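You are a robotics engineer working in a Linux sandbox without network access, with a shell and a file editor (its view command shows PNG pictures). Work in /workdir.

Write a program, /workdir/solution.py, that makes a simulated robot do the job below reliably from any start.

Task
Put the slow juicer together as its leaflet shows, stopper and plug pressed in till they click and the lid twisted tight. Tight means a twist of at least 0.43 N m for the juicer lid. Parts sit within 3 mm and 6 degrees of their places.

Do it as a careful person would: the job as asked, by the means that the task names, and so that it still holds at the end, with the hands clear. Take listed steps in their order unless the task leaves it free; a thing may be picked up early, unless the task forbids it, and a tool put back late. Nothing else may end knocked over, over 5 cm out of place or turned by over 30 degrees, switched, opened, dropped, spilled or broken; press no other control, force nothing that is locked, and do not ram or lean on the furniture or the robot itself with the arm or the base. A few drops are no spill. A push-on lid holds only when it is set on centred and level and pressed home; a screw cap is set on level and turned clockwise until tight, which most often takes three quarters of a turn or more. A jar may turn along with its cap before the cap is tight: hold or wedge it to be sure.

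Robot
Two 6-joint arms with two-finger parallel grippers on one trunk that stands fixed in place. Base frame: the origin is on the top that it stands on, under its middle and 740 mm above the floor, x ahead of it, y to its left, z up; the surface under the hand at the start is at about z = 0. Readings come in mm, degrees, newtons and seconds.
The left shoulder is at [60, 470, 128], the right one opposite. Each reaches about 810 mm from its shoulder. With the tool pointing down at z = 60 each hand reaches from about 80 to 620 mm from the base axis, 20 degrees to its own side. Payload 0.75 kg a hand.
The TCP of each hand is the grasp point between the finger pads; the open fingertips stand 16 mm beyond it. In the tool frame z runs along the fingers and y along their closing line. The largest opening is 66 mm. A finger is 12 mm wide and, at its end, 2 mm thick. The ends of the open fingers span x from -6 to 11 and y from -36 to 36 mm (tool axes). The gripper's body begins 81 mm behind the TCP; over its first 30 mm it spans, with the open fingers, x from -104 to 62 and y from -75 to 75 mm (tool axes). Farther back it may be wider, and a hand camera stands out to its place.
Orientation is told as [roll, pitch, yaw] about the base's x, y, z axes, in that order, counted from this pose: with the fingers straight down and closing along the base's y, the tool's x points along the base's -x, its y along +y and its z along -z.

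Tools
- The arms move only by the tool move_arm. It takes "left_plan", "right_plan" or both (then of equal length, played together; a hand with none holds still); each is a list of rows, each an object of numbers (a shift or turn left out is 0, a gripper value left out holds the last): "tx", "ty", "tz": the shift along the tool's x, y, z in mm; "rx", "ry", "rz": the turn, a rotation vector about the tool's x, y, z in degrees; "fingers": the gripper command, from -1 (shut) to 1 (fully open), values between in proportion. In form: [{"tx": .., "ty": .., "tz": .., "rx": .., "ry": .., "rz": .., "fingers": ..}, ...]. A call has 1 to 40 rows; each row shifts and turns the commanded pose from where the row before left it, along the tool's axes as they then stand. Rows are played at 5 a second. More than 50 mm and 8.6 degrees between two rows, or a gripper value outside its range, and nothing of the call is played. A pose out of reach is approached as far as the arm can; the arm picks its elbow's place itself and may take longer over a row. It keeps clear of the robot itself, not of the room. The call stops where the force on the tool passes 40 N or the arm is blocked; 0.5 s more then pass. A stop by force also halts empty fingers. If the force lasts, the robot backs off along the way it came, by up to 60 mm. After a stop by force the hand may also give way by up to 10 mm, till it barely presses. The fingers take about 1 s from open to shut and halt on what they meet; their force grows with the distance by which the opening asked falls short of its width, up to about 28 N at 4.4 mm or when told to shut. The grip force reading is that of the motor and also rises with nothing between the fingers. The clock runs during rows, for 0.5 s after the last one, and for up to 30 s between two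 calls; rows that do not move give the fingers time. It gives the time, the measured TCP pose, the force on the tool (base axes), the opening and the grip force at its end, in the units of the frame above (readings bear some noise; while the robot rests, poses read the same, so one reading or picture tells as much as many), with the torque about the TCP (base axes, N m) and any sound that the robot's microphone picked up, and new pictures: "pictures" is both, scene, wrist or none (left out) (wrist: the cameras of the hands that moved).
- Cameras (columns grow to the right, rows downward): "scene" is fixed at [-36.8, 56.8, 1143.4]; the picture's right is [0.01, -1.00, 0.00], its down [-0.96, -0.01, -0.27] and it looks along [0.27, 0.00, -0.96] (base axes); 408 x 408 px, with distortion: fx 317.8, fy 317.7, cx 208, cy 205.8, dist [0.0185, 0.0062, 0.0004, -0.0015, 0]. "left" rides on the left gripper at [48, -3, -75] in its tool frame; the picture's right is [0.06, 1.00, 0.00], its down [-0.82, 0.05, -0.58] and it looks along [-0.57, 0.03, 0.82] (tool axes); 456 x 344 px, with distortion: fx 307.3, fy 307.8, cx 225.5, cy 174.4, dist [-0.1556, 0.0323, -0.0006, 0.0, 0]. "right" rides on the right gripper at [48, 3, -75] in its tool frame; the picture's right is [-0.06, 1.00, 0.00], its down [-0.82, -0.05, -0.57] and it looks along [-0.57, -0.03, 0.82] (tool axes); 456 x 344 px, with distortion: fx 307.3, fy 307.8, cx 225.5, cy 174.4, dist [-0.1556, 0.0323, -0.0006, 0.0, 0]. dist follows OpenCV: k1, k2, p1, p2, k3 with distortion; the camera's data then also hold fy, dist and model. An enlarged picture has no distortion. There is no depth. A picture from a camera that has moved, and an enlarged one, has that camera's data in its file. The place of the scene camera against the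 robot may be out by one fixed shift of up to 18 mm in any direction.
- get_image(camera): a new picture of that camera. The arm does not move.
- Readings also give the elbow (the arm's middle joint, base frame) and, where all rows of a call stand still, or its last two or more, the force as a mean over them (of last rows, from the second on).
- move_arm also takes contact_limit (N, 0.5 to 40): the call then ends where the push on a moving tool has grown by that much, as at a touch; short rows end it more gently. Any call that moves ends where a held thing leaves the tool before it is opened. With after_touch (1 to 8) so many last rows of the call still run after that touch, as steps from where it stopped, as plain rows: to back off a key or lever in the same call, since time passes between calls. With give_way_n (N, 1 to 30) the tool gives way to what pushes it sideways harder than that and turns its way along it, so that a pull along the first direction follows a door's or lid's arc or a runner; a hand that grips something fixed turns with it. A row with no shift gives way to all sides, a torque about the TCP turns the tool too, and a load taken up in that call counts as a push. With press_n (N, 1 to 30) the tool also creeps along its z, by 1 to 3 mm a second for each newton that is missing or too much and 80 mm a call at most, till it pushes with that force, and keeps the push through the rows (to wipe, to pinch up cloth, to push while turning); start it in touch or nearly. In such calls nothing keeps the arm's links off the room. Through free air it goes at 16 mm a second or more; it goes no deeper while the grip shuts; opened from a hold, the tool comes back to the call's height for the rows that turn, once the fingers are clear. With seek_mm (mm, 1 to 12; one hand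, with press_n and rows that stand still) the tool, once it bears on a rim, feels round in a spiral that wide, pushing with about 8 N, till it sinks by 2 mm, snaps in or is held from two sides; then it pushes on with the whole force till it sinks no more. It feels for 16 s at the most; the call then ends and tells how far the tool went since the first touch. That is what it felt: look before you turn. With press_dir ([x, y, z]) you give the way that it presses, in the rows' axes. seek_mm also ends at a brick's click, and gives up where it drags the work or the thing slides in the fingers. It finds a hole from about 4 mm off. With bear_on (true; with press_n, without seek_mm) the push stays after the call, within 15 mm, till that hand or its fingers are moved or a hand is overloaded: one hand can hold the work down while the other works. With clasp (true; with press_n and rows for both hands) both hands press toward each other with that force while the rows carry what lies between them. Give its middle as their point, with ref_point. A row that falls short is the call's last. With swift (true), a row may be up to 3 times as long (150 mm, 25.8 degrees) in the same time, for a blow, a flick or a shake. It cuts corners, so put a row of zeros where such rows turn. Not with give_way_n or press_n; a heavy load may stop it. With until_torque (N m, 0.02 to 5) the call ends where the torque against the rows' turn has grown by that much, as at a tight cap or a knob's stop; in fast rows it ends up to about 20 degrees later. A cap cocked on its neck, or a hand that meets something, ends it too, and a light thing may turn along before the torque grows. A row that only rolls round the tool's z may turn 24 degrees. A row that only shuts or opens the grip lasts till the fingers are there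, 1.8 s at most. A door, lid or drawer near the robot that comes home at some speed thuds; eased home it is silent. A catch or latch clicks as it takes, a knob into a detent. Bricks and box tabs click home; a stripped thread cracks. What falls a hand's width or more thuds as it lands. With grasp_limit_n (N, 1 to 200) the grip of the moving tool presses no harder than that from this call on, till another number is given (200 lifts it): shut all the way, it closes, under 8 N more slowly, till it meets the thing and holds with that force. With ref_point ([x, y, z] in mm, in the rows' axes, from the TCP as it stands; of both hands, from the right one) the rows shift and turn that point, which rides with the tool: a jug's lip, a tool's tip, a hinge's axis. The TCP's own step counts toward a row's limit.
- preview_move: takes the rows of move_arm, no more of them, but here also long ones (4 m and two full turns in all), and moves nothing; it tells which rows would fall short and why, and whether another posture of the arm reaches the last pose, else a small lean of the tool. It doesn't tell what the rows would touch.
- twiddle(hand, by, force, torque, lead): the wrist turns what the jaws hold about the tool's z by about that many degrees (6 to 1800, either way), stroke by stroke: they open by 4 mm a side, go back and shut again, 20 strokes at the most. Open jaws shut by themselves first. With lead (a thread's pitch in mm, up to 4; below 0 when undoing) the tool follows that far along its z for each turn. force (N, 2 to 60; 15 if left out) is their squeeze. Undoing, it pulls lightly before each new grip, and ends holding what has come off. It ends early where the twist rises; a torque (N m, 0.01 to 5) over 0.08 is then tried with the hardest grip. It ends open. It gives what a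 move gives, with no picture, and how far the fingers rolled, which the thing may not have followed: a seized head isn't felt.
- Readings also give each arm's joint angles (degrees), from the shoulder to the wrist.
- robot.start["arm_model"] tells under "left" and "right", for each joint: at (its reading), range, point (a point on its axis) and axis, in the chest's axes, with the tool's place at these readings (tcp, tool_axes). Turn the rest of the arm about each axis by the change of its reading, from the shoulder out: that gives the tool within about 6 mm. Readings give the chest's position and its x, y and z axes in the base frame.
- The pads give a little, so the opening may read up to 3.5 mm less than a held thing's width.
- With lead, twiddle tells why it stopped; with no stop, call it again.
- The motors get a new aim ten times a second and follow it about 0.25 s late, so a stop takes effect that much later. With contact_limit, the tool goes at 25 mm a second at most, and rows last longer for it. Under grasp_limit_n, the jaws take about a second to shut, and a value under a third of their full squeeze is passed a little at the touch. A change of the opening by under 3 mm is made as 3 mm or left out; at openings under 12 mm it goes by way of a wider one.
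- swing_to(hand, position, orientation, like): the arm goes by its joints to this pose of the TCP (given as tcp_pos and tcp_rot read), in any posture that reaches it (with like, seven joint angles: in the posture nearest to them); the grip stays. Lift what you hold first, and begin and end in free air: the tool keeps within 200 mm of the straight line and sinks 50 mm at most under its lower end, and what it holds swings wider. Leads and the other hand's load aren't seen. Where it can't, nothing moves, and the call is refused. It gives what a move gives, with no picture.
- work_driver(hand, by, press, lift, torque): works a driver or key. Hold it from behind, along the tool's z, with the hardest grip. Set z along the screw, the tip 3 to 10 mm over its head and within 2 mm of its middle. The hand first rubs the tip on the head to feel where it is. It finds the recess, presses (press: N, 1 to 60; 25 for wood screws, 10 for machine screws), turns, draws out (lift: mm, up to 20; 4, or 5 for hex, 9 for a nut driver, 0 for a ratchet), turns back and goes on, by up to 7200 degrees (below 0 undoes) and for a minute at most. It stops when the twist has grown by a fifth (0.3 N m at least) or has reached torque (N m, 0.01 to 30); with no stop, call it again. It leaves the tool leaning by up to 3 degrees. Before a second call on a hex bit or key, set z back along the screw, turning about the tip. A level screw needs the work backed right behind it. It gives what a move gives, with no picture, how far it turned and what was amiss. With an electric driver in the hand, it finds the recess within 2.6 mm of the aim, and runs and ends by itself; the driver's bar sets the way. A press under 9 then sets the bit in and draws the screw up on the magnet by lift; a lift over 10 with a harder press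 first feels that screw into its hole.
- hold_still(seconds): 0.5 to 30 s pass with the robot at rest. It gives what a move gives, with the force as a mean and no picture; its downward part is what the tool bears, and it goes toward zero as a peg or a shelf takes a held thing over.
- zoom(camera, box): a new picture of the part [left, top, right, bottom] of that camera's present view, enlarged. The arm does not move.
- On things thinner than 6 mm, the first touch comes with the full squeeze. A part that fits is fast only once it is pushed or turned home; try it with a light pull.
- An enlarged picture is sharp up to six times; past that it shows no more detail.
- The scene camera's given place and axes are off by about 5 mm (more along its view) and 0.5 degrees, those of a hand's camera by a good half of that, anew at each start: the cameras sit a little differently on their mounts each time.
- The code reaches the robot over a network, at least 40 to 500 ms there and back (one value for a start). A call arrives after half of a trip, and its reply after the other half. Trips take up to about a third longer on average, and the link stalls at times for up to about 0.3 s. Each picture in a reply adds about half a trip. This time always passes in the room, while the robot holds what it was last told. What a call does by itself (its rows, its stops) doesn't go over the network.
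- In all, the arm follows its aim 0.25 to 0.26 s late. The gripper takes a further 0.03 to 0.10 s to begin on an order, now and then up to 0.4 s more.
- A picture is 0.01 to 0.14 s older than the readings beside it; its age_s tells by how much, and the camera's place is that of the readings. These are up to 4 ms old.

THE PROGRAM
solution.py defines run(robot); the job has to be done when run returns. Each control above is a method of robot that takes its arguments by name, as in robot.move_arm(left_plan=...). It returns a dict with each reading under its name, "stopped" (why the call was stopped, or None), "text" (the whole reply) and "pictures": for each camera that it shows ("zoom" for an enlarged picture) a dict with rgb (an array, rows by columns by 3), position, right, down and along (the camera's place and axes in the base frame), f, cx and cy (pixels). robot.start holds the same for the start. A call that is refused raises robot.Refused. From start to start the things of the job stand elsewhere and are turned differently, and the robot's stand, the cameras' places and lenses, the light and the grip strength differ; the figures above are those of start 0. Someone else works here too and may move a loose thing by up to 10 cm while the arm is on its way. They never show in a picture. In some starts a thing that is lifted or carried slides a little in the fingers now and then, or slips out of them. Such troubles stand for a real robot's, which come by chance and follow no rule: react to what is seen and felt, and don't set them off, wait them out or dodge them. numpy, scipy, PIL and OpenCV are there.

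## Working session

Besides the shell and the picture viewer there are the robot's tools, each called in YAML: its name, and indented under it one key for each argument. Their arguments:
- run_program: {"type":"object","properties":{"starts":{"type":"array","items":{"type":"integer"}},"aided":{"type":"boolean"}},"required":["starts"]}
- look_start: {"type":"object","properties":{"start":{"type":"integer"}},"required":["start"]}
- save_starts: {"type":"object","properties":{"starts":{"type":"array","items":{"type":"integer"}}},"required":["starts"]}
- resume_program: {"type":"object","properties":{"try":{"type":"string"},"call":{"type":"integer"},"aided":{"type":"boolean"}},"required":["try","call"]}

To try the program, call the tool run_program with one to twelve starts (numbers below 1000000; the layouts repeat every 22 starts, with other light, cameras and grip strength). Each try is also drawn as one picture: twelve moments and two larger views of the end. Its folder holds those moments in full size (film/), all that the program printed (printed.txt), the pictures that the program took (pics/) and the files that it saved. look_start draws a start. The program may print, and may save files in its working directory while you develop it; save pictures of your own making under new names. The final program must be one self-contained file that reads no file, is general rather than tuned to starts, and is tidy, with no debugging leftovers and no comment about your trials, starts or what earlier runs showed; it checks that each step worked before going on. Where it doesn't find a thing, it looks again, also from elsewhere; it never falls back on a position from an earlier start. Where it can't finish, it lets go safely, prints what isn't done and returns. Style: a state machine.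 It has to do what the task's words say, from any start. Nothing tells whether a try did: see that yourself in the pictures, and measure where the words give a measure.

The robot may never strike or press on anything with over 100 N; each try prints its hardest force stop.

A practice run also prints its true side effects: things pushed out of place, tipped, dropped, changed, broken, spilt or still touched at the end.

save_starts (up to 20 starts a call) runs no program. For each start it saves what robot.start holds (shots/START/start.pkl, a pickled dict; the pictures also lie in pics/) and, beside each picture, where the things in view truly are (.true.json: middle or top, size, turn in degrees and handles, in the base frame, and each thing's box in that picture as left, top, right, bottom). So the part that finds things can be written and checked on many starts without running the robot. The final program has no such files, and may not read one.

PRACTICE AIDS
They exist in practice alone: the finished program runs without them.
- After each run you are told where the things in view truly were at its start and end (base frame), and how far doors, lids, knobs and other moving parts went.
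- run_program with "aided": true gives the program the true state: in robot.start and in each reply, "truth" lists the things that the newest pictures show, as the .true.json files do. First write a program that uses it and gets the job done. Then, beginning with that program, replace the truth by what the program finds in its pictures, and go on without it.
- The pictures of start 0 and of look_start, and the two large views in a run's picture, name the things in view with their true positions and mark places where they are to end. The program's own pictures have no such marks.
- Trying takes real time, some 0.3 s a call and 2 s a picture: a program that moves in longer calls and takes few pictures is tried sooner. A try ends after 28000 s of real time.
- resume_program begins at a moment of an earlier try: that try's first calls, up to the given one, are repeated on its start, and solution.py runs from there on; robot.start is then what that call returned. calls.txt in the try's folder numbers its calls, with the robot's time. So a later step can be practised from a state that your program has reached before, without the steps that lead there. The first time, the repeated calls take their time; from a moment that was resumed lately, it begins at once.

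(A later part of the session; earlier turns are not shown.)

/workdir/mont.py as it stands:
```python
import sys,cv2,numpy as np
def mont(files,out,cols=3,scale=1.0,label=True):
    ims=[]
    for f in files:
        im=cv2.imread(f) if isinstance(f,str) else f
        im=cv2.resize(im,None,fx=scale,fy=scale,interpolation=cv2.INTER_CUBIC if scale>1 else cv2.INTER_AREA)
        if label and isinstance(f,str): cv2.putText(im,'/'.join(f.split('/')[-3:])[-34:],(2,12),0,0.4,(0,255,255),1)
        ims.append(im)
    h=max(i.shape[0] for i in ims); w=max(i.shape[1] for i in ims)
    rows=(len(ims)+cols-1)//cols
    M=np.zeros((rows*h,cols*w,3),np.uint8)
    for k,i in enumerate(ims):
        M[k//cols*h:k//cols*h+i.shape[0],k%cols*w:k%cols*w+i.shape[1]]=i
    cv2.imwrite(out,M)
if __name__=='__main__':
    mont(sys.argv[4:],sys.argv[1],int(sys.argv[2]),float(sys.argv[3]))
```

```bash
cd /workdir && cat src/c_vision.py src/b_shapes.py
```

```text
# ---------------------------------------------------------------- pictures

def camera_pose(shot):
    pose = shift(*shot["position"])
    left, _, right = np.linalg.svd(np.array([shot["right"], shot["down"], shot["along"]], float).T)
    pose[:3, :3] = left @ right
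    return pose


class Picture:
    """A camera picture with the camera's pose, its edges by direction and its colours."""

    BINS = 12

    def __init__(self, shot, pose=None, blockers=()):
        self.rgb = shot["rgb"]
        self.pose = camera_pose(shot) if pose is None else pose
        self.focal = np.array([shot["f"], shot.get("fy") or shot["f"]], float)
        self.centre = np.array([shot["cx"], shot["cy"]], float)
        self.lens = shot.get("dist")
        self.size = np.array(self.rgb.shape[1::-1])
        self.blockers = list(blockers)
        self.hidden = np.zeros(self.rgb.shape[:2], np.uint8)
        self.plain = cv2.GaussianBlur(self.rgb.astype(np.float32) / 255, (0, 0), 0.9)
        self.linear = cv2.GaussianBlur((self.rgb.astype(np.float32) / 255) ** 2, (0, 0), 0.8)
        self.edge_distance = self.find_edges()

    def find_edges(self):
        """For each direction, how far every pixel is from an edge that runs this way."""
        soft = cv2.GaussianBlur(np.sqrt(self.plain + 0.03), (0, 0), 0.7)
        dx, dy = cv2.Sobel(soft, -1, 1, 0), cv2.Sobel(soft, -1, 0, 1)
        xx, xy, yy = (dx * dx).sum(2), (dx * dy).sum(2), (dy * dy).sum(2)
        angle = 0.5 * np.arctan2(2 * xy, xx - yy)
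        size = 1000 * np.sqrt((xx + yy + np.hypot(xx - yy, 2 * xy)) / 2)
        floor = float(np.clip(1.8 * np.median(size), 35, 70))
        edges = cv2.Canny((size * np.cos(angle)).astype(np.int16), (size * np.sin(angle)).astype(np.int16),
                          floor, 1.7 * floor, L2gradient=True) > 0
        maps = []
        for k in range(self.BINS):
            along = np.abs((angle / np.pi * self.BINS - k + self.BINS / 2) % self.BINS - self.BINS / 2) < 1.1
            maps.append(cv2.distanceTransform((~(edges & along)).astype(np.uint8), cv2.DIST_L2, 3))
        return np.minimum(np.array(maps), 60).astype(np.float16)

    def project(self, points):
        local = (np.asarray(points, float) - self.pose[:3, 3]) @ self.pose[:3, :3]
        flat = np.clip(local[..., :2] / np.maximum(local[..., 2:], 1e-3), -1.6, 1.6)
        if self.lens is not None:
            k1, k2, p1, p2, k3 = self.lens
            x, y, rr = flat[..., 0], flat[..., 1], (flat ** 2).sum(-1)
            gain = 1 + rr * (k1 + rr * (k2 + rr * k3))
            flat = np.stack([x * gain + 2 * p1 * x * y + p2 * (rr + 2 * x * x),
                             y * gain + 2 * p2 * x * y + p1 * (rr + 2 * y * y)], -1)
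        return flat * self.focal + self.centre

    def normals(self, points, tangents):
        along = unit(self.project(points + 0.1 * tangents) - self.project(points))
        return np.c_[along[:, 1], -along[:, 0]]

    def scale(self, point):
        """Pixels per mm at this point."""
        return self.focal[0] / max(norm(point - self.pose[:3, 3]), 1.0)

    def hide(self, corners):
        """Leaves out what lies behind the body with these corners."""
        cv2.fillConvexPoly(self.hidden, cv2.convexHull(self.project(corners).astype(np.int32)), 1)

    def holds(self, points, margin=4):
        pixels = self.project(points)
        return ((pixels > margin) & (pixels < self.size - 1 - margin)).all(-1) & (self.hidden[self.index(pixels)] == 0)

    def sees(self, points, blockers):
        """Which points lie in the picture with nothing known between them and the camera."""
        seen = self.holds(points)
        rays = self.pose[:3, 3] - points
        length, rays = norm(rays), unit(rays)
        for shape, pose in [*blockers, *self.blockers]:
            middle = apply(pose, (0, 0, shape.height / 2)) - points
            nearest = (middle * rays).sum(1)
            near = seen & (norm(middle - nearest[:, None] * rays) < shape.bound) & (nearest > -shape.bound)
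            if near.any():
                steps = np.maximum(nearest[near] - shape.bound, 0.8)[:, None] + np.arange(0, 2 * shape.bound, 1.5)
                back = np.linalg.inv(pose)
                path = apply(back, points[near])[:, None] + steps[..., None] * (rays[near] @ back[:3, :3].T)[:, None]
                seen[near] = ~(shape.blocks(path) & (steps < length[near, None] - 15)).any(1)
        return seen

    def index(self, pixels):
        column, row = np.moveaxis(np.clip(pixels + 0.5, 0, self.size - 1).astype(np.int32), -1, 0)
        return row, column

    def nearness(self, pixels, normals, tolerance):
        """From 1 on an edge of the right direction down to 0 far from any."""
        bins = np.round(np.arctan2(normals[:, 1], normals[:, 0]) / np.pi * self.BINS).astype(int) % self.BINS
        distance = self.edge_distance[(bins, *self.index(pixels))].astype(np.float32)
        return 1 / (1 + (distance / tolerance) ** 2)

    def edge_offsets(self, pixels, normals, reach):
        """The way along each normal to the best edge within reach, and whether there is one."""
        steps = np.arange(-reach - 1, reach + 1.01, 0.5)
        spots = (pixels[:, None] + steps[:, None] * normals[:, None]).astype(np.float32)
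        profile = cv2.remap(self.linear, spots, None, cv2.INTER_LINEAR, borderMode=cv2.BORDER_REPLICATE)
        slope, steps = norm(profile[:, 2:] - profile[:, :-2]), steps[1:-1]
        contrast = slope / (profile[:, 1:-1].mean(2) + 0.01) ** 0.75
        peaks = np.zeros_like(slope)
        peaks[:, 1:-1] = contrast[:, 1:-1] * ((slope[:, 1:-1] >= slope[:, 2:]) & (slope[:, 1:-1] > slope[:, :-2]))
        best = np.clip(np.argmax(np.sqrt(peaks) * np.exp(-(steps / reach) ** 2), 1), 1, len(steps) - 2)
        each = np.arange(len(pixels))
        before, top, after = (slope[each, best + k] for k in (-1, 0, 1))
        fine = np.clip(0.25 * (before - after) / (before - 2 * top + after - 1e-9), -0.25, 0.25)
        return steps[best] + fine, peaks[each, best] > 0.035


@dataclass
class Fit:
    pose: np.ndarray
    support: float = 0.0
    seen: float = 0.0
    merit: float = -1.0
    information: np.ndarray = None


def moved(pose, frame, step):
    return frame @ screw(step) @ inverse(frame) @ pose


def pixel_rates(picture, points, frame):
    """Pixels of the points, and how they change with each shift and turn in this frame."""
    pixels = picture.project(points)
    moves = [np.broadcast_to(frame[:3, k], points.shape) for k in range(3)]
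    moves += [np.radians(np.cross(frame[:3, k], points - frame[:3, 3])) for k in range(3)]
    return pixels, np.array([(picture.project(points + 0.01 * move) - pixels) / 0.01 for move in moves])


def outline(picture, shape, pose, blockers):
    """The shape's edge points and tangents that show in the picture, in the shape's frame."""
    points, tangents = shape.edges(apply(np.linalg.inv(pose), picture.pose[:3, 3]))
    seen = picture.sees(apply(pose, points), [(shape, pose), *blockers])
    return points[seen], tangents[seen]


def refine(pictures, shape, guess, frame, spread, step, blockers):
    """Least squares on the nearest edges, starting from a step away from the guess."""
    loose = 1 / np.maximum(spread, 1e-3) ** 2
    step = step.copy()
    for reach in (3.5, 2.5, 2, 1.5, 1.5):
        pose = moved(guess, frame, step)
        if reach > 2:
            outlines = [outline(picture, shape, pose, blockers) for picture in pictures]
        information, pull, hits = np.zeros((6, 6)), np.zeros(6), []
        for picture, (points, tangents) in zip(pictures, outlines):
            if len(points) < 8:
                continue
            points = apply(pose, points)
            normals = picture.normals(points, tangents @ pose[:3, :3].T)
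            pixels, rates = pixel_rates(picture, points, frame @ shift(*step[:3]))
            offsets, found = picture.edge_offsets(pixels, normals, reach)
            rates = (rates * normals).sum(2)
            noise = math.hypot(0.3, 0.12 * picture.scale(points.mean(0)))
            weight = found / (1 + (offsets / max(noise, reach / 3.5)) ** 2) / noise ** 2 / 4
            information += (rates * weight) @ rates.T
            pull += (rates * weight) @ offsets
            hits.append(picture.nearness(pixels, normals, 1.0 + noise))
        if not hits:
            return Fit(guess)
        step += np.linalg.solve(information + np.diag(loose), pull - loose * step)
    hits = np.concatenate(hits)
    merit = hits.mean() * len(hits) / (len(hits) + 15) - 0.004 * (loose * step ** 2).sum()
    return Fit(moved(guess, frame, step), float(np.mean(hits > 0.5)), len(hits) / len(shape.points), merit, information)


def fit(pictures, shape, guess, spread, frame=None, blockers=(), tries=3):
    """The pose near the guess that best explains the pictures' edges.

    spread is the guess's uncertainty: three shifts and three turns in frame (the guess's own if left out).
    """
    frame = guess if frame is None else frame
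    spread = np.array(spread, float)
    random = np.random.default_rng(0)
    views = []
    for picture in pictures:
        points, tangents = outline(picture, shape, guess, blockers)
        if len(points) >= 8:
            every = 1 + len(points) // 130
            points = apply(guess, points[::every])
            views.append((picture, picture.normals(points, tangents[::every] @ guess[:3, :3].T),
                          *pixel_rates(picture, points, frame)))
    if not views:
        return Fit(guess)
    across = np.concatenate([(rates * normals).sum(2) for _, normals, _, rates in views], 1)
    metric = across @ across.T / across.shape[1]

    def scores(steps, tolerance):
        near = [picture.nearness(pixels + np.tensordot(steps, rates, 1), normals, tolerance)
                for picture, normals, pixels, rates in views]
        return np.concatenate(near, 1).mean(1) - 0.004 * ((steps / np.maximum(spread, 1e-3)) ** 2).sum(1)

    def apart(steps, step):
        return np.sqrt((((steps - step) @ metric) * (steps - step)).sum(-1))

    width = math.sqrt(np.diag(metric) @ spread ** 2)
    steps = random.normal(size=(6000, 6)) * spread * 1.2
    steps[0] = 0
    tolerance = max(1.5, width / 7)
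    while True:
        ranked, leaders = steps[np.argsort(-scores(steps, tolerance))[:600]], []
        while len(ranked) and len(leaders) < (12 if tolerance > 1.5 else tries):
            leaders.append(ranked[0])
            ranked = ranked[apart(ranked, ranked[0]) > 1.2 * tolerance]
        if tolerance <= 1.5:
            break
        scatter = np.linalg.inv(metric / (0.8 * tolerance) ** 2 + np.diag(2 / np.maximum(spread, 1e-4) ** 2))
        jitter = random.normal(size=(200, 6)) @ np.linalg.cholesky(scatter).T
        steps = (np.array(leaders)[:, None] + jitter).reshape(-1, 6)
        tolerance = max(1.5, tolerance * 0.6)
    return max((refine(pictures, shape, guess, frame, spread, step, blockers) for step in leaders),
               key=lambda found: found.merit)


# ---------------------------------------------------------------- shapes

def circle(radius, z, x=0.0, angles=None):
    """Points and tangents of a level circle."""
    if angles is None:
        angles = np.linspace(0, 360, int(np.clip(radius * 3.2, 40, 110)), endpoint=False)
    c, s = np.cos(np.radians(angles)), np.sin(np.radians(angles))
    return np.c_[x + radius * c, radius * s, z + 0 * c], np.c_[-s, c, 0 * c]


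def line(first, last):
    """Points and tangents of a straight edge."""
    first, last = np.array(first, float), np.array(last, float)
    count = max(3, int(norm(last - first) / 3))
    points = first + np.linspace(0.1, 0.9, count)[:, None] * (last - first)
    return points, np.tile(unit(last - first), (count, 1))


class Shape:
    """A turned part: its sections in (radius, height) and the edges that show in a picture."""

    GRID = 0.25

    def __init__(self, sections, rims, curves=(), clear=False, ribs=()):
        self.corners = np.array([*itertools.chain(*sections), *ribs], np.float32)
        self.radius, self.height = self.corners.max(axis=0).tolist()
        self.bound = math.hypot(self.radius, self.height / 2)
        self.clear, self.keyed = clear, bool(curves)
        body = np.zeros((int(self.height / self.GRID) + 5, int(self.radius / self.GRID) + 5), np.uint8)
        for section in sections:
            cv2.fillPoly(body, [np.round(np.array(section) / self.GRID + [0, 2]).astype(np.int32)], 1)
        self.body = cv2.erode(body, np.ones((3, 3))) > 0
        self.distance = cv2.distanceTransform(1 - np.pad(body, (0, 160)), cv2.DIST_L2, 5) * self.GRID
        edges = [circle(*rim) for rim in rims] + list(curves)
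        self.points, self.tangents = (np.concatenate(column) for column in zip(*edges))
        self.skin = self.spread_over_faces(sections)
        self.sides = [(a, b) for section in sections for a, b in zip(section, section[1:]) if b[1] - a[1] > 8]

    def edges(self, eye):
        """Points and tangents of the rims, and of the outline that the sides have for an eye in the part's frame."""
        edges, towards = [(self.points, self.tangents)], math.atan2(eye[1], eye[0])
        for (r0, z0), (r1, z1) in self.sides:
            cosine = (r0 + (r1 - r0) * (eye[2] - z0) / (z1 - z0)) / (math.hypot(*eye[:2]) + 1e-6)
            for angle in towards + np.arccos([cosine] * 2) * (1, -1) if abs(cosine) < 0.9 else ():
                c, s = math.cos(angle), math.sin(angle)
                edges.append(line((r0 * c, r0 * s, z0), (r1 * c, r1 * s, z1)))
        return (np.concatenate(column) for column in zip(*edges))

    def rests(self):
        """The poses in which the part can stay on a table: upright first, then on its side or upside down."""
        rows, columns = np.nonzero(self.body)
        middle = np.array([0, np.average(rows - 2, weights=columns) * self.GRID])
        hull = cv2.convexHull(np.r_[self.corners, self.corners * np.float32((-1, 1))])[:, 0].astype(float)
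        poses = [np.eye(4)]
        for first, last in zip(hull, np.roll(hull, -1, 0)):
            along = unit(last - first)
            outward = np.array([along[1], -along[0]])
            if (not self.keyed and outward[0] >= 0 and outward[1] > -0.99 and norm(last - first) > 6
                    and (middle - first) @ along > -2 and (last - middle) @ along > -2):
                poses.append(shift(0, 0, outward @ first) @ spin(1, 90 + bearing(outward)))
        return poses

    @staticmethod
    def spread_over_faces(sections, count=160):
        """Points spread evenly over the surface, where its colour is read."""
        spots = np.concatenate([np.linspace(a, b, 2 + int(2 * math.dist(a, b)))[1:-1]
                                for section in sections
                                for a, b in zip(section, section[1:] + section[:1])])
        area = np.cumsum(spots[:, 0])
        radius, z = spots[np.searchsorted(area, (np.arange(count) + 0.5) / count * area[-1])].T
        angle = 2.39996 * np.arange(count)
        return np.c_[radius * np.cos(angle), radius * np.sin(angle), z]

    def look_up(self, table, points):
        rows, columns = table.shape
        row = np.clip(points[..., 2] / self.GRID + 2.5, 0, rows - 1).astype(int)
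        radius = np.hypot(points[..., 0], points[..., 1])
        return table[row, np.minimum(radius / self.GRID + 0.5, columns - 1).astype(int)]

    def blocks(self, points):
        """Which of these points, in the part's frame, stop a line of sight."""
        return self.look_up(self.body, points) & (not self.clear)

    def gap(self, points, hollow=False):
        """How far these points are from the part's envelope or, where they may enter it, from its walls."""
        gap = cylinder_gap(points, self.radius, 0, self.height)
        return np.maximum(gap, self.look_up(self.distance, points)) if hollow else gap


def cylinder_gap(points, radius, bottom, top):
    side = np.hypot(points[..., 0], points[..., 1]) - radius
    end = np.maximum(points[..., 2] - top, bottom - points[..., 2])
    return np.hypot(np.maximum(side, 0), np.maximum(end, 0)) + np.minimum(np.maximum(side, end), 0)


def box_gap(points, low, high):
    out = np.maximum(np.array(low, float) - points, points - np.array(high, float))
    return norm(np.maximum(out, 0)) + np.minimum(out.max(axis=-1), 0)


class Base(Shape):
    """The motor base. Its x axis points to the pulp side."""

    TRAY, DECK, ARCS, SHAFT, RING_X = 12.0, 105.0, 113.7, 138.0, 132.0
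    OVAL = np.array([86.5, 66.7])

    def __init__(self):
        arc = np.r_[np.arange(21, 165, 3.0), np.arange(198, 340, 3.0)]
        curves = [circle(r, z, 0, arc) for r in (58.7, 64) for z in (self.DECK - 0.3, self.ARCS)]
        for x in (-self.RING_X, self.RING_X):
            curves += [circle(r, z, x, np.arange(0, 360, 5.0)) for r, z in ((39.1, 16.2), (36.5, 16.2), (36.5, 12.4))]
        points, tangents = circle(1, self.TRAY, 0, np.arange(0, 360, 4.0))
        curves.append((points * [*self.OVAL, 1], unit(tangents * [*self.OVAL, 1])))
        super().__init__([[(58.7, 104), (64, 104), (64, self.ARCS), (58.7, self.ARCS)]], (), curves)
        self.skin = np.concatenate([circle(r, self.DECK + 0.5, 0, np.arange(0, 360, 30.0))[0] for r in (25, 45)])
        self.radius, self.height, self.bound, self.sides = 180.0, self.SHAFT, 195.0, []

    def blocks(self, points):
        z = points[..., 2]
        motor = (norm(points[..., :2] / (self.OVAL - 0.3)) < 1) & (z < self.DECK - 0.8) & (z > self.TRAY)
        radius = np.hypot(np.abs(points[..., 0]) - self.RING_X, points[..., 1])
        rings = (np.abs(radius - 37.8) < 1.1) & (z < 16) & (z > self.TRAY)
        shaft = (norm(points[..., :2]) < 6) & (z < self.SHAFT) & (z > self.TRAY)
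        return motor | rings | shaft | (self.look_up(self.body, points) & (np.abs(points[..., 1]) > 15))

    def gap(self, points, hollow=False):
        core = points.copy()
        core[..., 0] -= np.clip(core[..., 0], -20, 20)
        return np.minimum.reduce([cylinder_gap(core, 67, 0, self.DECK - 3),
                                  np.maximum(cylinder_gap(points, 64, 0, self.ARCS), 58 - norm(points[..., :2])),
                                  cylinder_gap(points, 7, 0, self.SHAFT),
                                  box_gap(points, (-180, -72, 0), (180, 72, 14))])


class Drum(Shape):
    """The clear drum with its two black spouts. Its x axis points to the pulp side."""

    JUICE_X, PULP_X, SOCKET, FLOOR = -78.0, 80.0, 22.5, 5.0

    def __init__(self, rims):
        curves = [circle(r, self.SOCKET, x) for x, radii in ((self.JUICE_X, (7.6, 11.3)), (self.PULP_X, (11.3, 15.0)))
                  for r in radii]
        self.spouts = (((-118, -11.5, 0), (-58, 11.5, 14)), ((58, -17.2, 0), (118, 17.2, 14)))
        for side, half in ((-1, 11.5), (1, 17.2)):
            for z in (1.5, 12.5):
                curves += [line((side * 92, y, z), (side * 116, y, z)) for y in (-half, half)]
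                curves.append(line((side * 118, 2 - half, z), (side * 118, half - 2, z)))
        super().__init__([[(7.5, 0), (58, 0), (58, 50), (54.2, 50), (54.2, 5), (7.5, 5)]], rims, curves, clear=True)
        self.bound = 122.0
        if not rims:
            self.skin = np.array([(side * x, y, 14.2) for side in (-1, 1) for x in range(66, 116, 6) for y in (-7, 0, 7)])

    def blocks(self, points):
        return np.minimum(*(box_gap(points, *spout) for spout in self.spouts)) < -0.6

    def gap(self, points, hollow=False):
        wall = super().gap(points)
        if hollow:
            wall = np.maximum(wall, 54.2 - norm(points[..., :2]))
        return np.minimum.reduce([wall] + [box_gap(points, *spout) for spout in self.spouts])


def bung(head, stem):
    return Shape([[(0, 0), (stem, 0), (stem, 9), (head, 9), (head, 20), (head - 2, 22), (0, 22)]],
                 [(head - 2, 22), (head, 20), (head, 9), (stem, 0)])


CUP = Shape([[(0, 0), (33, 0), (36, 70), (32.9, 70), (30.3, 3), (0, 3)]],
            [(36, 70), (32.9, 70), (33, 0), (30.3, 3)])
SHAPES = {
    "base": Base(),
    "pulp cup": CUP,
    "juice cup": CUP,
    "sieve": Shape([[(0, 0), (24.8, 0), (31.4, 14), (37, 14), (37, 24), (30.25, 24), (27.25, 21),
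                     (27.25, 13.5), (23, 4), (0, 4)]],
                   [(37, 24), (37, 14), (27.25, 21), (27.25, 13.5), (23, 4), (24.8, 0)]),
    "drum": Drum([(58, 50), (54.2, 50), (58, 0), (54.2, 5), (7.5, 5)]),
    "spouts": Drum([]),
    "stopper": bung(10, 6.8),
    "plug": bung(14, 10.8),
    "seal": Shape([[(6.3, 0), (12, 0), (12, 6.5), (10.5, 9), (6.3, 9)]],
                  [(10.5, 9), (6.3, 9), (12, 6.5), (12, 0), (6.3, 0)]),
    "cage": Shape([[(43, 0), (52.5, 0), (52.5, 8), (43, 8)], [(43, 45.5), (47.5, 45.5), (47.5, 55), (43, 55)]],
                  [(47.5, 55), (43, 55), (47.5, 45.5), (43, 45.5), (52.5, 8), (43, 8), (52.5, 0), (43, 0)]),
    "strainer": Shape([[(12.6, 0), (28.8, 0), (28.8, 5), (27.6, 5), (38.5, 55), (41.5, 55), (41.5, 65), (37, 65),
                        (37, 55), (26, 5), (12.6, 5)]],
                      [(41.5, 65), (37, 65), (41.5, 55), (37, 55), (28.8, 0), (12.6, 5)]),
    "auger": Shape([[(0, 0), (19, 0), (24, 46), (6.75, 56), (6.75, 69), (0, 69)]],
                   [(6.75, 68), (6.75, 56), (24, 46), (19, 0), (6, 0)], ribs=[(29.7, 46)]),
    "lid": Shape([[(58.7, 0), (63.5, 0), (63.5, 10), (62.5, 10), (62.5, 36), (21.7, 36), (21.7, 91.5), (18, 91.5),
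                   (18, 31.5), (54, 31.5), (54, 10), (58.7, 10)]],
                 [(62.6, 36), (62.6, 10), (63.4, 0), (21.7, 91.2), (18, 91.2), (21.7, 36), (18, 36)], clear=True),
    "hopper": Shape([[(22.5, 0), (26, 0), (26, 12), (48, 24), (48, 35), (43.5, 35), (43.5, 25), (17.7, 15),
                      (17.7, 12), (22.5, 12)]],
                    [(48, 35), (43.5, 35), (48, 24), (43.5, 25), (17.7, 15)]),
    "pusher": Shape([[(0, 0), (16.8, 0), (16.8, 46), (22, 46), (22, 50), (12, 50), (12.3, 77), (10, 80), (0, 80)]],
                    [(10, 80), (12.3, 77), (22, 50), (12, 50), (16.8, 0)]),
}
# Logarithms of red over green, of blue over green, and of the lightness over the table's.
COLOURS = {
    "base": (0.04, -0.04, 0.70), "pulp cup": (0.04, -0.02, -0.44), "juice cup": (-0.44, -0.89, -0.49),
    "sieve": (0.03, -0.04, 0.39), "drum": (0.08, -0.09, 0.02), "stopper": (1.15, -0.12, -0.37),
    "plug": (0.21, -1.18, 0.09), "seal": (0.62, -0.78, -0.26), "cage": (-0.76, -0.09, -0.20),
    "strainer": (0.08, -0.07, -1.02), "auger": (0.48, -0.42, -0.47), "lid": (0.01, -0.06, 0.11),
    "hopper": (0.06, -0.07, 0.56), "pusher": (0.24, -0.11, -0.76), "leaflet": (0.08, -0.08, 0.35),
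    "spouts": (0.01, 0.05, -0.75),
}


class Fingers:
    """Both fingers in the tool frame, a little enlarged, as they hide things from the hand's camera."""

    height, bound = 0.0, 95.0

    def __init__(self, opening):
        self.half = opening / 2

    def blocks(self, points):
        depth = 16 - points[..., 2]
        out = np.abs(points[..., 1]) - self.half
        thick = np.interp(depth, (0, 16, 31, 43, 56), (1.5, 8, 17, 22, 26))
        wide = np.interp(depth, (0, 45, 58), (6, 20, 28))
        return ((depth > -2) & (depth < 75) & (out > 0.1 * depth - 2.5) & (out < thick + 3)
                & (np.abs(points[..., 0] - 2.5) < wide + 2))
```

```bash
cd /workdir && cat src/a_maths.py dev.py exp14.py tmp/b14.py brief.py; cat tmp/sol_dev.py build.sh
```

```text
"""Assembles the slow juicer in the order of its leaflet.

The scene camera finds the parts, the hand cameras calibrate both arms on the
juicer's base, and a state machine then picks, seats and checks one part after
the other. Lengths are in mm and angles in degrees; a pose is a 4x4 matrix.
"""
import contextlib
import itertools
import math
from dataclasses import dataclass, replace

import cv2
import numpy as np
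from scipy.optimize import least_squares
from scipy.spatial.transform import Rotation

# ---------------------------------------------------------------- poses

UP = np.array([0.0, 0.0, 1.0])
TOOL_DOWN = np.diag([-1.0, 1.0, -1.0, 1.0])


def shift(x=0.0, y=0.0, z=0.0):
    pose = np.eye(4)
    pose[:3, 3] = x, y, z
    return pose


def spin(axis, angle):
    """A turn about the x, y or z axis (0, 1 or 2)."""
    c, s = math.cos(math.radians(angle)), math.sin(math.radians(angle))
    i, j = (axis + 1) % 3, (axis + 2) % 3
    pose = np.eye(4)
    pose[i, i], pose[i, j], pose[j, i], pose[j, j] = c, -s, s, c
    return pose


def screw(step):
    """The pose of a shift (first three values) and a rotation vector (last three)."""
    pose = shift(*step[:3])
    pose[:3, :3] = cv2.Rodrigues(np.radians(np.asarray(step[3:], float)))[0]
    return pose


def unscrew(pose):
    return np.r_[pose[:3, 3], Rotation.from_matrix(pose[:3, :3]).as_rotvec(degrees=True)]


def inverse(pose):
    back = np.eye(4)
    back[:3, :3] = pose[:3, :3].T
    back[:3, 3] = -back[:3, :3] @ pose[:3, 3]
    return back


def apply(pose, points):
    return np.asarray(points, float) @ pose[:3, :3].T + pose[:3, 3]


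def norm(vectors):
    return np.linalg.norm(vectors, axis=-1)


def unit(vectors):
    return vectors / (norm(vectors)[..., None] + 1e-12)


def bearing(vector):
    return math.degrees(math.atan2(vector[1], vector[0]))


def tilt(pose):
    return math.degrees(math.acos(min(1.0, max(-1.0, pose[2, 2]))))


def standing(x, y, z=0.0, yaw=0.0):
    return shift(x, y, z) @ spin(2, yaw)


def levelled(pose):
    """The pose after the least turn that makes its z axis upright."""
    axis = np.cross(pose[:3, 2], UP)
    level = screw(np.r_[0, 0, 0, unit(axis) * tilt(pose)]) @ pose
    level[:3, 3] = pose[:3, 3]
    return level


def between(first, last, share):
    pose = first @ screw(np.r_[0, 0, 0, unscrew(inverse(first) @ last)[3:] * share])
    pose[:3, 3] = first[:3, 3] + share * (last[:3, 3] - first[:3, 3])
    return pose


import main, os, time, sys, functools
from dbg import *
SHORT={v:k for k,v in FULL.items()}
def r1(v): return '['+' '.join('%.1f'%x for x in np.ravel(v))+']'
def say(*a): open('log.txt','a').write(' '.join(str(x) for x in a)+'\n')
class Spy:
    def __init__(s,r): s._r=r; s.start=r.start; s.Refused=r.Refused; s.n=0; s.truth={}; s.job=None; s.t=0; s.take(r.start); s.fill()
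    def fill(s):
        s.start=dict(s.start); s.start['pictures']=dict(s.start.get('pictures') or {})
        for c in('scene','left','right'):
            if c not in s.start['pictures']: s.start['pictures'][c]=s.get_image(camera=c)['pictures'][c]
    def take(s,r):
        for t in r.get('truth') or []:
            n=SHORT.get(t['name'],t['name']); o=s.truth.get(n); m=s.job and s.job.move
            if n in FULL and o and (norm(np.array(t['centre'])-o['ref'])>1.8) and not (m and m.part.name==n and m.holding): say('    [%d] MOVED'%s.n,n,r1(o['ref']),r1(t['centre']),t['tilt']); o=None
            t['ref']=t['centre'] if o is None or (m and m.part.name==n and m.holding) else o['ref']; s.truth[n]=t
    def __getattr__(s,name):
        def f(**k):
            r=getattr(s._r,name)(**k); s.n+=1; s.take(r); s.t=r.get('time_s',s.t)
            if r.get('heard') or r.get('stopped'): say('    [%d]'%s.n,r.get('heard'),r.get('stopped'))
            return r
        return f
def tr(spy,n):
    t=spy.truth.get(n); return t and 'T%s z%.0f tilt %s yaw %.0f'%(r1(t['centre'][:2]),t['foot_top_z'][0],t['tilt'],t['yaw'])
class Dev(Job):
    cache=True; k=0; resumed=False
    def save(s,tag,pic,items,text='',k=2):
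        s.k+=1; cv2.imwrite(f'd{s.k:03d}_{tag.replace(" ","")}.jpg',draw(pic,items,text=text,k=k),[1,80])
    def key(s): return '/workdir/tmp/cal3_%s.pkl'%'_'.join('%.0f'%v for v in s.robot.start['pictures']['scene']['position'])
    def survey(s):
        if s.robot.start['time_s']>5 and not s.calibrated:
            c=pickle.load(open(s.key(),'rb')); s.load(c); s.robot.get_image(camera='scene'); s.room.poses={'base':c['base']}; gone=True
            for p in PARTS[::-1]:
                t=s.robot.truth.get(p.name)
                if t is not None and (p.name in s.unseated or t['foot_top_z'][0]<8): continue
                if t is None and gone: continue
                gone=False; s.room.seated.add(p.name)
            for p in PARTS:
                if p.name in s.room.seated: s.room.poses[p.name]=s.room.seat(p)
            say('resumed',s.room.seated)
        return Job.survey(s)
    unseated=()
    def load(s,c):
        for a,e in zip(s.arms,c['errors']): a.calibrate(e)
        s.scene_error=c['scene_error']; s.room.leaflet=c['leaflet']; s.calibrated=True; s.C=c['C']
    def calibrate(s):
        if s.cache and os.path.exists(s.key()):
            c=pickle.load(open(s.key(),'rb')); s.room.shift(c['base']@inverse(s.room.poses['base']),list(s.room.poses)); s.load(c); return s.survey
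        nxt=Job.calibrate(s); B=s.room.poses['base']
        if 'base' in s.robot.truth: s.C=tpose(s.robot.truth['base'])@inverse(B)
        say(' off',r1(B[:2,3]-(s.C@B)[:2,3]),'yaw %.1f'%bearing(s.C[:,0]),*[r1(a.errors) for a in s.arms])
        pickle.dump(dict(errors=[a.errors for a in s.arms],base=B,C=s.C,scene_error=s.scene_error,leaflet=s.room.leaflet),open(s.key(),'wb')); return nxt
PU=[]
def PUSH(arm):
    t='P '+' '.join(PU); PU.clear(); return t
def install(job,spy):
    fit0=main.fit; job.fits=[]
    def fit1(pics,shape,guess,spread,frame=None,blockers=(),tries=3):
        f=fit0(pics,shape,guess,spread,frame,blockers,tries); job.fits.append((pics[0],shape,guess,f)); del job.fits[:-20]; return f
    main.fit=fit1
    def wrap_(obj,name,after):
        f=getattr(obj,name)
        @functools.wraps(f)
        def g(*a,**k):
            job.fits.clear() if name in('locate','check_hold') else 0
            b=job.move and job.move.grasp.copy()
            try: r=f(*a,**k)
            except Exception as e:
                if name=='check_hold' and job.fits: after(None,a,k,b)
                raise
            after(r,a,k,b); return r
        setattr(obj,name,g)
    def mid(n,P): return r1(apply(job.C@P,(0,0,SHAPES[n].height/2))[:2])+' z%.1f'%P[2,3]
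    def a_locate(r,a,k,b):
        pic,shape,guess,f=job.fits[-1]; job.save(a[1]+'_look',pic,[(shape,f.pose,(0,255,0))],'%.2f'%f.support)
        say('  look',a[1],'' if r is not None else 'FAILED','sup %.2f seen %.2f col %.2f'%(f.support,f.seen,Finder(pic,job.room).colour(a[1],f.pose)),r1(f.pose[:3,3]-a[2][:3,3]),'at',mid(a[1],f.pose),'tilt %.1f'%tilt(f.pose),tr(spy,a[1])); keep('look',a[1],pic,f.pose,guess=guess,spread=a[3])
    def a_hold(r,a,k,b):
        m=job.move; pic,shape,guess,f=max(job.fits[-len(m.part.squashes):],key=lambda t:t[3].merit); job.save(m.part.name+'_hold',pic,[(shape,f.pose,(0,255,0))],'%.2f'%f.support)
        P=m.arm.tool()@inverse(m.grasp)
        say('  hold sup %.2f seen %.2f k %.2f n %d'%(f.support,f.seen,np.linalg.det(guess),len(job.fits)),r1(unscrew(shift(0,0,-12)@inverse(m.grasp)@b@shift(0,0,12))),'open',m.arm.opening,'tilt %.1f'%tilt(P),'at',mid(m.part.name,P),tr(spy,m.part.name))
        keep('hold',m.part.name,pic,f.pose,grasp=b)
    def keep(kind,name,pic,pose,**more):
        pickle.dump(dict(kind=kind,name=name,rgb=pic.rgb,cam=pic.pose,focal=pic.focal,centre=pic.centre,lens=pic.lens,fingers=(pic.blockers[0][0].half*2,pic.blockers[0][1]),pose=pose,poses=dict(job.room.poses),seated=set(job.room.seated),truth=dict(spy.truth),C=job.C,**more),open('p%03d.pkl'%job.k,'wb'))
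    def a_drum(r,a,k,b):
        pic,shape,G,g=job.fits[-1]; job.save('spouts',pic,[(shape,g.pose,(0,255,0))],'%.2f'%g.support); m=job.move; B=job.room.poses['base']
        say('     spouts sup %.2f seen %.2f'%(g.support,g.seen),r1((g.pose-B)[:2,3]),'yaw %.1f'%(bearing(g.pose[:,0])-bearing(B[:,0])),'socket',r1(apply(job.C,m.target[:3,3])[:2]),tr(spy,'drum'))
    wrap_(job,'find_socket',a_drum)
    wrap_(job,'locate',a_locate); wrap_(job,'check_hold',a_hold)
    find0=Finder.find
    def find1(F,names,spots,toppled):
        names=list(names); find0(F,names,spots,toppled); R=job.room
        say('  find',toppled,'missing',job.missing,*(['\n    %s %.2f at %s tilt %.0f %s'%(n,F.confirm(n,R.poses[n])[0],mid(n,R.poses[n]),tilt(R.poses[n]),tr(spy,n)) for n in names if n in R.poses] if len(names)<13 else []))
        pic=F.picture; rgb=pic.rgb; pic.rgb=(rgb*(1-.4*pic.hidden[...,None])).astype(np.uint8)
        job.save('find',pic,[(SHAPES[n],p,(0,255,0)) for n,p in R.poses.items()],k=1 if pic.size[0]>600 else 2); pic.rgb=rgb
        if names and job.calibrated: pickle.dump(dict(kind='find',names=names,rgb=pic.rgb,cam=pic.pose,focal=pic.focal,centre=pic.centre,lens=pic.lens,hidden=pic.hidden,poses=dict(R.poses),seated=set(R.seated),leaflet=R.leaflet,truth=dict(spy.truth),C=job.C),open('f%03d.pkl'%job.k,'wb'))
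    Finder.find=find1
    rest0=main.best_rest
    def rest1(Fs,name,spots):
        t0=time.time(); r=rest0(Fs,name,spots); P=r[1]
        for F in Fs: job.save(name+'_inspect',F.picture,[(SHAPES[name],P,(0,255,0))] if P is not None else [],'%.2f'%r[0]); keep('inspect',name,F.picture,P,spots=spots)
        say('  inspect',name,len(Fs),'%.2f'%r[0],P is not None and (mid(name,P),round(tilt(P))),tr(spy,name),'%.0fs'%(time.time()-t0)); return r
    main.best_rest=rest1
    for arm in job.arms:
        def a_motion(name,arm=arm):
            def after(r,a,k,b):
                m=job.move
                if name=='bear_down' and a[2]==0 or name=='sink' and sys._getframe(2).f_code.co_name in('come_down','line_up'): return
                if m and m.holding: say('   [%d]'%spy.n,name,a[2:] if name=='bear_down' else '','%.1f'%(r or 0),'foot',r1(-arm.miss(m.tool(),m.foot)),'tilt %.1f'%tilt(arm.tool()@inverse(m.grasp)),r1(arm.reply[arm.side+'_force']),arm.opening,PUSH(arm))
                else: say('   [%d]'%spy.n,'come_down',r1(-arm.miss(a[0],a[1])),PUSH(arm))
            return after
        for name in('come_down','bear_down','sink'): wrap_(arm,name,a_motion(name))
        def a_press(r,a,k,b,arm=arm): say('   [%d] press'%spy.n,a[0],'tips',r1(apply(arm.tool(),FINGERTIPS)-job.room.seat(job.move.part)[:3,3]),'elbow %.0f'%arm.joints[2],r1(arm.reply[arm.side+'_force']),arm.opening)
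        def a_roll(r,a,k,b,arm=arm):
            if r>0.2 or a[0]<0: say('   [%d] roll %.0f'%(spy.n,a[0]),r,'q6 %.0f'%arm.joints[5],tr(spy,'lid'))
        wrap_(arm,'press',a_press); wrap_(arm,'roll',a_roll)
        def pushing(point,arm=arm,f=arm.pushing):
            v=f(point); L=sys._getframe(1).f_locals; PU.append('%.0f/%.1f'%(v,-arm.miss(L['pose'],point)[2])); return v
        arm.pushing=pushing
    def state(name):
        f=getattr(job,name)
        @functools.wraps(f)
        def g():
            m=job.move
            if name=='approach': say('==',m.part.name,m.arm.side,'lean %.0f cost %.1f'%(180-tilt(m.grasp),m.cost),'' if m.to_seat else 'RELAY '+r1(m.target[:2,3]),'TOUCHUP'*bool(m.touch_up),'call',spy.n,'t %.0f real %.0f'%(spy.t,time.time()-T0))
            elif name not in('choose','grasp','carry','lower','release','verify','accept'): say(' >',name,'call',spy.n,'t %.0f real %.0f'%(spy.t,time.time()-T0))
            if name=='choose' and job.until and job.until in job.room.seated: return None
            try: return f()
            except Exception as e: say(' TROUBLE',name,e); raise
        setattr(job,name,g)
    for name in STATES:
        if hasattr(job,name): state(name)
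    main.print=lambda *a: (say(' PRINT',*a) if str(a[0]).startswith(('verify:','survey: the base')) and len(a)==2 or a[0]=='survey: the base has been moved' else 0,print(*a))
STATES='survey calibrate choose approach grasp carry lower release click tighten verify accept recover level_seal push_seal search inspect put_aside give_up'.split()
def run(robot,**opt):
    global T0; T0=time.time()
    spy=Spy(robot); job=spy.job=Dev(spy); job.C=np.eye(4); job.until=None; job.__dict__.update(opt); install(job,spy)
    try: job.run()
    finally:
        spy.get_image(camera='scene'); say('END t %.0f real %.0f calls %d'%(spy.t,time.time()-T0,spy.n))
        for n in FULL: say('  ',n,tr(spy,n))
# seal only, on the bare base; optional made-up lateral error (practice only)
from dev import *
def run(robot,err=0.0,seed=0,**opt):
    import dev; dev.T0=time.time()
    spy=Spy(robot); job=spy.job=Dev(spy); job.C=np.eye(4); job.until='seal'; job.__dict__.update(opt); install(job,spy)
    rng=np.random.default_rng(int(abs(spy.start['pictures']['scene']['position'][1]))+seed)
    job.room.seated|={p.name for p in PARTS[:6]}
    main.PATIENCE=3
    lower=job.lower
    def lower1():
        a=rng.uniform(0,6.3); e=err*np.array([np.cos(a),np.sin(a)]); say('#### ERR',r1(e)); job.move.target=shift(*e)@job.move.target
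        return lower()
    lower1.__name__='lower'; job.lower=lower1
    job.park0=job.park
    try: job.run()
    finally: say('END t %.0f real %.0f calls %d'%(spy.t,time.time()-dev.T0,spy.n)); say('  ',tr(spy,'seal'))
import sys,re
for d in sys.argv[1:]:
    out=d[-7:]+':'; on=False
    for l in open(d+'/log.txt'):
        l=l.strip()
        if l.startswith('#### ERR') : on=True; out+=' err'+l[8:]; continue
        if l.startswith('== seal') and 'ERR' not in open(d+'/log.txt').read(): on=True
        if l.startswith('== cage'): break
        if not on: continue
        m=re.match(r'look seal (FAILED)? ?sup ([\d.]+).* at \[(.*?)\] z([\d.-]+) tilt ([\d.]+) T\[(.*?)\] z(\d+) tilt (\d+)',l)
        if m: out+=' L(%s%s z%s t%s/%s)'%(m[1] or '',m[2],m[4],m[5],m[8]); continue
        m=re.match(r'\[\d+\] press (\d+) tips \[(.*?)\] elbow \d+ \[.*?\] ([\d.]+)',l)
        if m: out+=' p%s:%s/o%.0f'%(m[1],m[2].split()[2],float(m[3])); continue
        m=re.match(r'\[\d+\] come_down +[-\d.]* ?(?:foot )?\[(.*?)\]',l)
        if m: out+=' d[%s]'%m[1]; continue
        m=re.match(r'\[\d+\] MOVED seal .* \[.* (\d+).0\] (\d+)',l)
        if m: out+=' m%s/%s'%(m[1],m[2]); continue
        if l.startswith('>'): out+='\n   '+l.split()[1]
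        if 'TROUBLE' in l or 'stopped' in l: out+=' !'+l[:70]
    print(out)
import sys,re
for d in sys.argv[1:]:
    print('#####',d)
    L=open(d+'/log.txt').read().split('\n'); out=[]; cur=''
    for l in L:
        m=re.match(r'\s+hold sup ([\d.]+) seen [\d.]+ k ([\d.]+) n (\d+) \[(.*?)\] open ([\d.]+) tilt ([\d.]+) at \[(.*?)\] z([-\d.]+) (?:T\[(.*?)\] z([-\d.]+) tilt (\d+))?',l)
        if m:
            v=[float(x) for x in m[4].split()]; e=[a-b for a,b in zip(map(float,m[7].split()+[m[8]]),map(float,m[9].split()+[m[10]]))] if m[9] else [0]
            if float(m[1])>.6 and max(map(abs,v[:3]))<3 and max(map(abs,v[3:]))<5 and max(map(abs,e))<3.2: cur+=' h'; continue
            cur+=' H(%s %s e%s t%s)'%(m[1],m[4],[round(x) for x in e],m[11]); continue
        m=re.match(r'\s+look (.*?) (FAILED)? sup ([\d.]+) seen [\d.]+ col ([\d.]+) \[.*?\] at \[(.*?)\] z([-\d.]+) tilt ([\d.]+) (?:T\[(.*?)\] z([-\d.]+) tilt (\d+))?',l)
        if m:
            e=[a-b for a,b in zip(map(float,m[5].split()+[m[6]]),map(float,m[8].split()+[m[9]]))] if m[8] else [0]
            if not m[2] and float(m[3])>.62 and max(map(abs,e))<2.5 and float(m[7])<3: cur+=' l'; continue
            cur+=' L(%s%s e%s t%s/%s)'%(m[2] or '',m[3],[round(x) for x in e],m[7],m[10]); continue
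        m=re.match(r'\s+\[\d+\] come_down +([-\d.]+) foot \[(.*?)\] tilt ([\d.]+)',l)
        if m: cur+=' d' if float(m[1])<1.5 and max(abs(float(x)) for x in m[2].split()[:2])<1.5 else ' D(%s t%s)'%(m[2],m[3]); continue
        m=re.match(r'\s+\[\d+\] come_down \[(.*?)\]',l)
        if m: cur+=' g' if max(abs(float(x)) for x in m[1].split())<2 else ' G(%s)'%m[1]; continue
        m=re.match(r'\s+\[\d+\] press (\d+) tips \[.*? ([-\d.]+)\]',l)
        if m: cur+=' p%s:%s'%(m[1],m[2]); continue
        m=re.match(r'\s+\[\d+\] roll ([-\d]+) ([-\d.]+)',l)
        if m: cur+=' r'+m[2]; continue
        m=re.match(r'\s+\[(\d+)\] MOVED (.*?) \[(.*?)\] \[(.*?)\] (\d+)',l)
        if m:
            e=[float(b)-float(a) for a,b in zip(m[3].split(),m[4].split())]
            if max(map(abs,e))>3.5 or int(m[5])>3: cur+=' MOVED[%s](%s %s t%s)'%(m[1],m[2],[round(x) for x in e],m[5])
            continue
        if 'spouts' in l: cur+=' s'+l.split()[2]; continue
        if 'bear_down' in l: cur+=' b'; continue
        if ' sink ' in l or 'find True missing []'==l.strip(): continue
        if l.startswith('==') or l.startswith('END'): out.append(cur); cur=re.sub(r' real \d+','',l); continue
        if out and out[-1].startswith('') and cur.startswith('END'): cur+=' |'+re.sub(r'\.0| tilt 0| yaw \S+','',l.strip()); continue
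        cur+=' '+re.sub(r' t \d+ real \d+| None','',l.strip())
    print('\n'.join(out+[cur]))
import sys; sys.path.insert(0,'/workdir')
from dev import run
#!/bin/bash
cd /workdir; cat src/*.py > main.py
```

```bash
cd /workdir && cat dbg.py | head -60; cat tmp/t21.py; ls runs | awk -F_ '{print $1}' | uniq -c | tail -14; grep -A14 "^== drum" runs/039_start44/log.txt | cut -c1-220 | head -40
```

```text
from main import *
import pickle,glob
from mont import mont
np.set_printoptions(suppress=True,precision=2,linewidth=200)
FULL={'base':'juicer base','pulp cup':'pulp cup','juice cup':'juice cup','sieve':'foam sieve','drum':'juicer drum','stopper':'drip stopper','plug':'pulp plug','seal':'shaft seal','cage':'wiper cage','strainer':'juice strainer','auger':'juicer auger','lid':'juicer lid','hopper':'feed hopper','pusher':'food pusher'}
def tpose(t): return standing(t['centre'][0],t['centre'][1],0,t['yaw'])
def draw(pic,items,blockers=(),k=2,edges=False,text=''):
    im=(255*(pic.rgb[...,::-1]/255.)**.75).astype(np.uint8)
    if edges: im[pic.edge_distance.min(0)==0]=(255,128,0)
    im=cv2.resize(im,None,fx=k,fy=k)
    for shape,pose,col in items:
        P,_=outline(pic,shape,pose,blockers)
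        if len(P):
            for u in pic.project(apply(pose,P)): cv2.circle(im,(int(round((u[0]+.5)*k-.5)),int(round((u[1]+.5)*k-.5))),1,col,-1)
    cv2.putText(im,text,(3,im.shape[0]-6),0,.28*k,(0,255,255),1)
    return im
def wrap(a): return (a+180.)%360.-180.
import sys,glob,pickle; sys.path.insert(0,'/workdir')
from main import *
out=[]
for f in ['runs/040_start7/p008.pkl','runs/040_start27/p008.pkl','runs/040_start33/p008.pkl']:
    p=pickle.load(open(f,'rb')); o,T=p['fingers']
    pic=Picture(dict(rgb=p['rgb'],f=p['focal'][0],fy=p['focal'][1],cx=p['centre'][0],cy=p['centre'][1],dist=p['lens']),p['cam'])
    k=6; im=cv2.resize((255*(p['rgb']/255)**0.6).astype(np.uint8),None,fx=k,fy=k,interpolation=cv2.INTER_CUBIC)
    for s in(-1,1):
        for x in range(-8,13,2):
            u=(pic.project(apply(T,(x,s*o/2,16)))+.5)*k
            cv2.circle(im,tuple(u.astype(int)),3,(0,255,0) if x else (255,0,0),-1)
            if x%4==0 and s>0: cv2.putText(im,str(x),tuple((u+(-45,5)).astype(int)),0,.6,(255,255,0),2)
    c=((pic.project(apply(T,(2,0,16)))+.5)*k).astype(int); out.append(im[c[1]-260:c[1]+200,c[0]-420:c[0]+420])
    print(o,np.round((inverse(T)@p['cam'])[:3,3],1))
cv2.imwrite('tmp/m1.png',np.vstack(out)[...,::-1])
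      2 028
      1 029
      4 030
      2 031
      5 032
      3 033
      4 034
      4 035
      2 036
      3 037
      4 038
      8 039
      8 040
      3 041
== drum left lean 20 cost 1.1   call 160 t 362 real 352
    [161] MOVED drum [475.0 190.0 25.0] [453.0 145.0 25.0] 0
  look drum FAILED sup 0.06 seen 0.35 col 0.46 [-19.3 1.6 -0.4] at [455.4 190.8] z-0.4 tilt 0.2 T[453.0 145.0] z0 tilt 0 yaw -90
 TROUBLE approach the drum is not where it was
 > recover call 162 t 366 real 355
 > survey call 163 t 368 real 356
  find True missing [] 
    drum 0.83 at [452.7 144.5] z-0.0 tilt 0 T[453.0 145.0] z0 tilt 0 yaw -90
 > inspect call 172 t 379 real 379
  inspect drum 3 0.73 ('[452.2 145.1] z-0.8', 0) T[453.0 145.0] z0 tilt 0 yaw -90 17s
== drum left lean 20 cost 1.0   call 180 t 418 real 417
  look drum  sup 0.69 seen 0.37 col 0.78 [0.7 -0.9 -0.2] at [452.9 144.3] z-0.9 tilt 0.2 T[453.0 145.0] z0 tilt 0 yaw -90
  look drum  sup 0.73 seen 0.27 col 0.79 [-0.2 0.6 0.1] at [452.7 144.9] z-0.9 tilt 0.1 T[453.0 145.0] z0 tilt 0 yaw -90
   [193] come_down [0.8 0.4 -1.2] P -0/2.7 1/0.2 -1/18.2 -2/13.0 -0/7.3 -1/1.9 -1/0.9 -1/-1.2
    [194] MOVED drum [453.0 145.0 25.0] [452.0 147.0 25.0] 0
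  hold sup 0.77 seen 0.18 k 1.00 n 1 [0.2 1.0 -0.4 -0.5 -1.1 5.0] open 3.0 tilt 2.2 at [448.2 150.7] z19.8 T[449.0 150.0] z15 tilt 2 yaw -94
  hold sup 0.70 seen 0.18 k 1.00 n 1 [0.1 -0.2 1.2 -0.1 0.0 -0.3] open 3.0 tilt 1.3 at [318.6 -69.2] z153.4 T[318.0 -68.0] z151 tilt 2 yaw -94
   [212] come_down  7.7 foot [0.5 -0.3 7.7] tilt 0.9 [10.7 -16.5 5.5] 3.0 P -23/0.6 -23/32.9 -24/29.4 -23/26.2 -22/27.4 -23/20.2 -22/17.5 -23/15.4 -23/13.5 -22/8.0 -20/7.6 -19/7.7 -15/7.7
  hold sup 0.50 seen 0.19 k 1.00 n 1 [-0.1 0.2 0.7 -1.4 0.3 -0.8] open 3.0 tilt 0.7 at [321.1 -69.4] z124.0 T[320.0 -68.0] z126 tilt 0 yaw -93
    [224] MOVED sieve [321.0 63.0 80.0] [321.0 67.0 83.0] 6
   [224] come_down  -0.7 foot [0.6 1.3 -0.7] tilt 0.1 [15.5 -18.1 5.2] 3.2 P -20/3.4 -20/-3.6 -19/5.8 -18/3.8 -17/1.5 -15/1.0 -15/-0.7
  look drum  sup 0.39 seen 0.40 col 0.71 [0.9 -1.0 4.7] at [321.5 -69.5] z109.7 tilt 3.7 T[321.0 -69.0] z100 tilt 5 yaw -92
 TROUBLE verify the drum is 1.3 mm beside and 4.7 mm above its place, tilted by 4 degrees
 > recover call 228 t 496 real 495
 > survey call 229 t 499 real 496
--
== drum right lean 0 cost 0.0   call 238 t 509 real 509
  look drum  sup 0.64 seen 0.23 col 0.61 [-1.4 -0.5 4.4] at [320.0 -69.3] z114.1 tilt 4.0 T[321.0 -69.0] z100 tilt 5 yaw -92
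  look drum  sup 0.70 seen 0.23 col 0.60 [0.1 -0.7 0.5] at [320.0 -69.9] z114.7 tilt 4.0 T[321.0 -69.0] z100 tilt 5 yaw -92
   [253] come_down [-0.5 0.6 0.4] P -27/6.0 -25/1.2 -25/-0.2 -25/25.8 -24/20.5 -25/17.4 -25/12.4 -24/6.1 -24/0.4
    [254] MOVED drum [320.0 -69.0 135.0] [321.0 -71.0 134.0] 4
  hold sup 0.68 seen 0.14 k 1.00 n 1 [0.0 -1.0 3.8 1.4 -0.5 -1.3] open 2.5 tilt 2.9 at [320.0 -71.8] z146.1 T[320.0 -72.0] z139 tilt 3 yaw -89
  hold sup 0.68 seen 0.14 k 1.00 n 1 [-0.0 -0.1 0.2 -0.3 0.2 0.0] open 2.5 tilt 1.2 at [320.4 -69.5] z156.3 T[320.0 -70.0] z154 tilt 1 yaw -88
   [274] come_down  8.6 foot [1.0 0.7 8.6] tilt 2.1 [11.9 13.0 11.4] 2.5 P -30/6.0 -31/1.8 -30/1.5 -31/-0.6 -31/32.2 -28/27.6 -28/23.7 -27/20.3 -27/19.2 -26/14.8 -25/12.0 -25/9.1 -18/9.4 -13/9.6 -9/8.6
  hold sup 0.63 seen 0.14 k 1.00 n 1 [-0.0 -0.0 0.0 -0.0 1.4 0.1] open 2.5 tilt 0.5 at [319.6 -71.4] z129.9 T[319.0 -71.0] z130 tilt 0 yaw -88
   [290] come_down  1.5 foot [4.6 2.2 1.5] tilt 1.5 [15.7 13.2 23.9] 3.2 P -5/-1.5 -6/8.5 -6/7.8 -6/4.7 -2/4.8 1/3.6 1/2.1 4/1.6 6/1.5
    [291] MOVED drum [322.0 -69.0 139.0] [316.0 -71.0 138.0] 9
  look drum  sup 0.50 seen 0.21 col 0.59 [1.0 2.7 6.4] at [320.8 -68.9] z111.4 tilt 3.9 T[316.0 -71.0] z101 tilt 9 yaw -87
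 TROUBLE verify the drum is 2.9 mm beside and 6.4 mm above its place, tilted by 4 degrees
 > recover call 294 t 587 real 580
```

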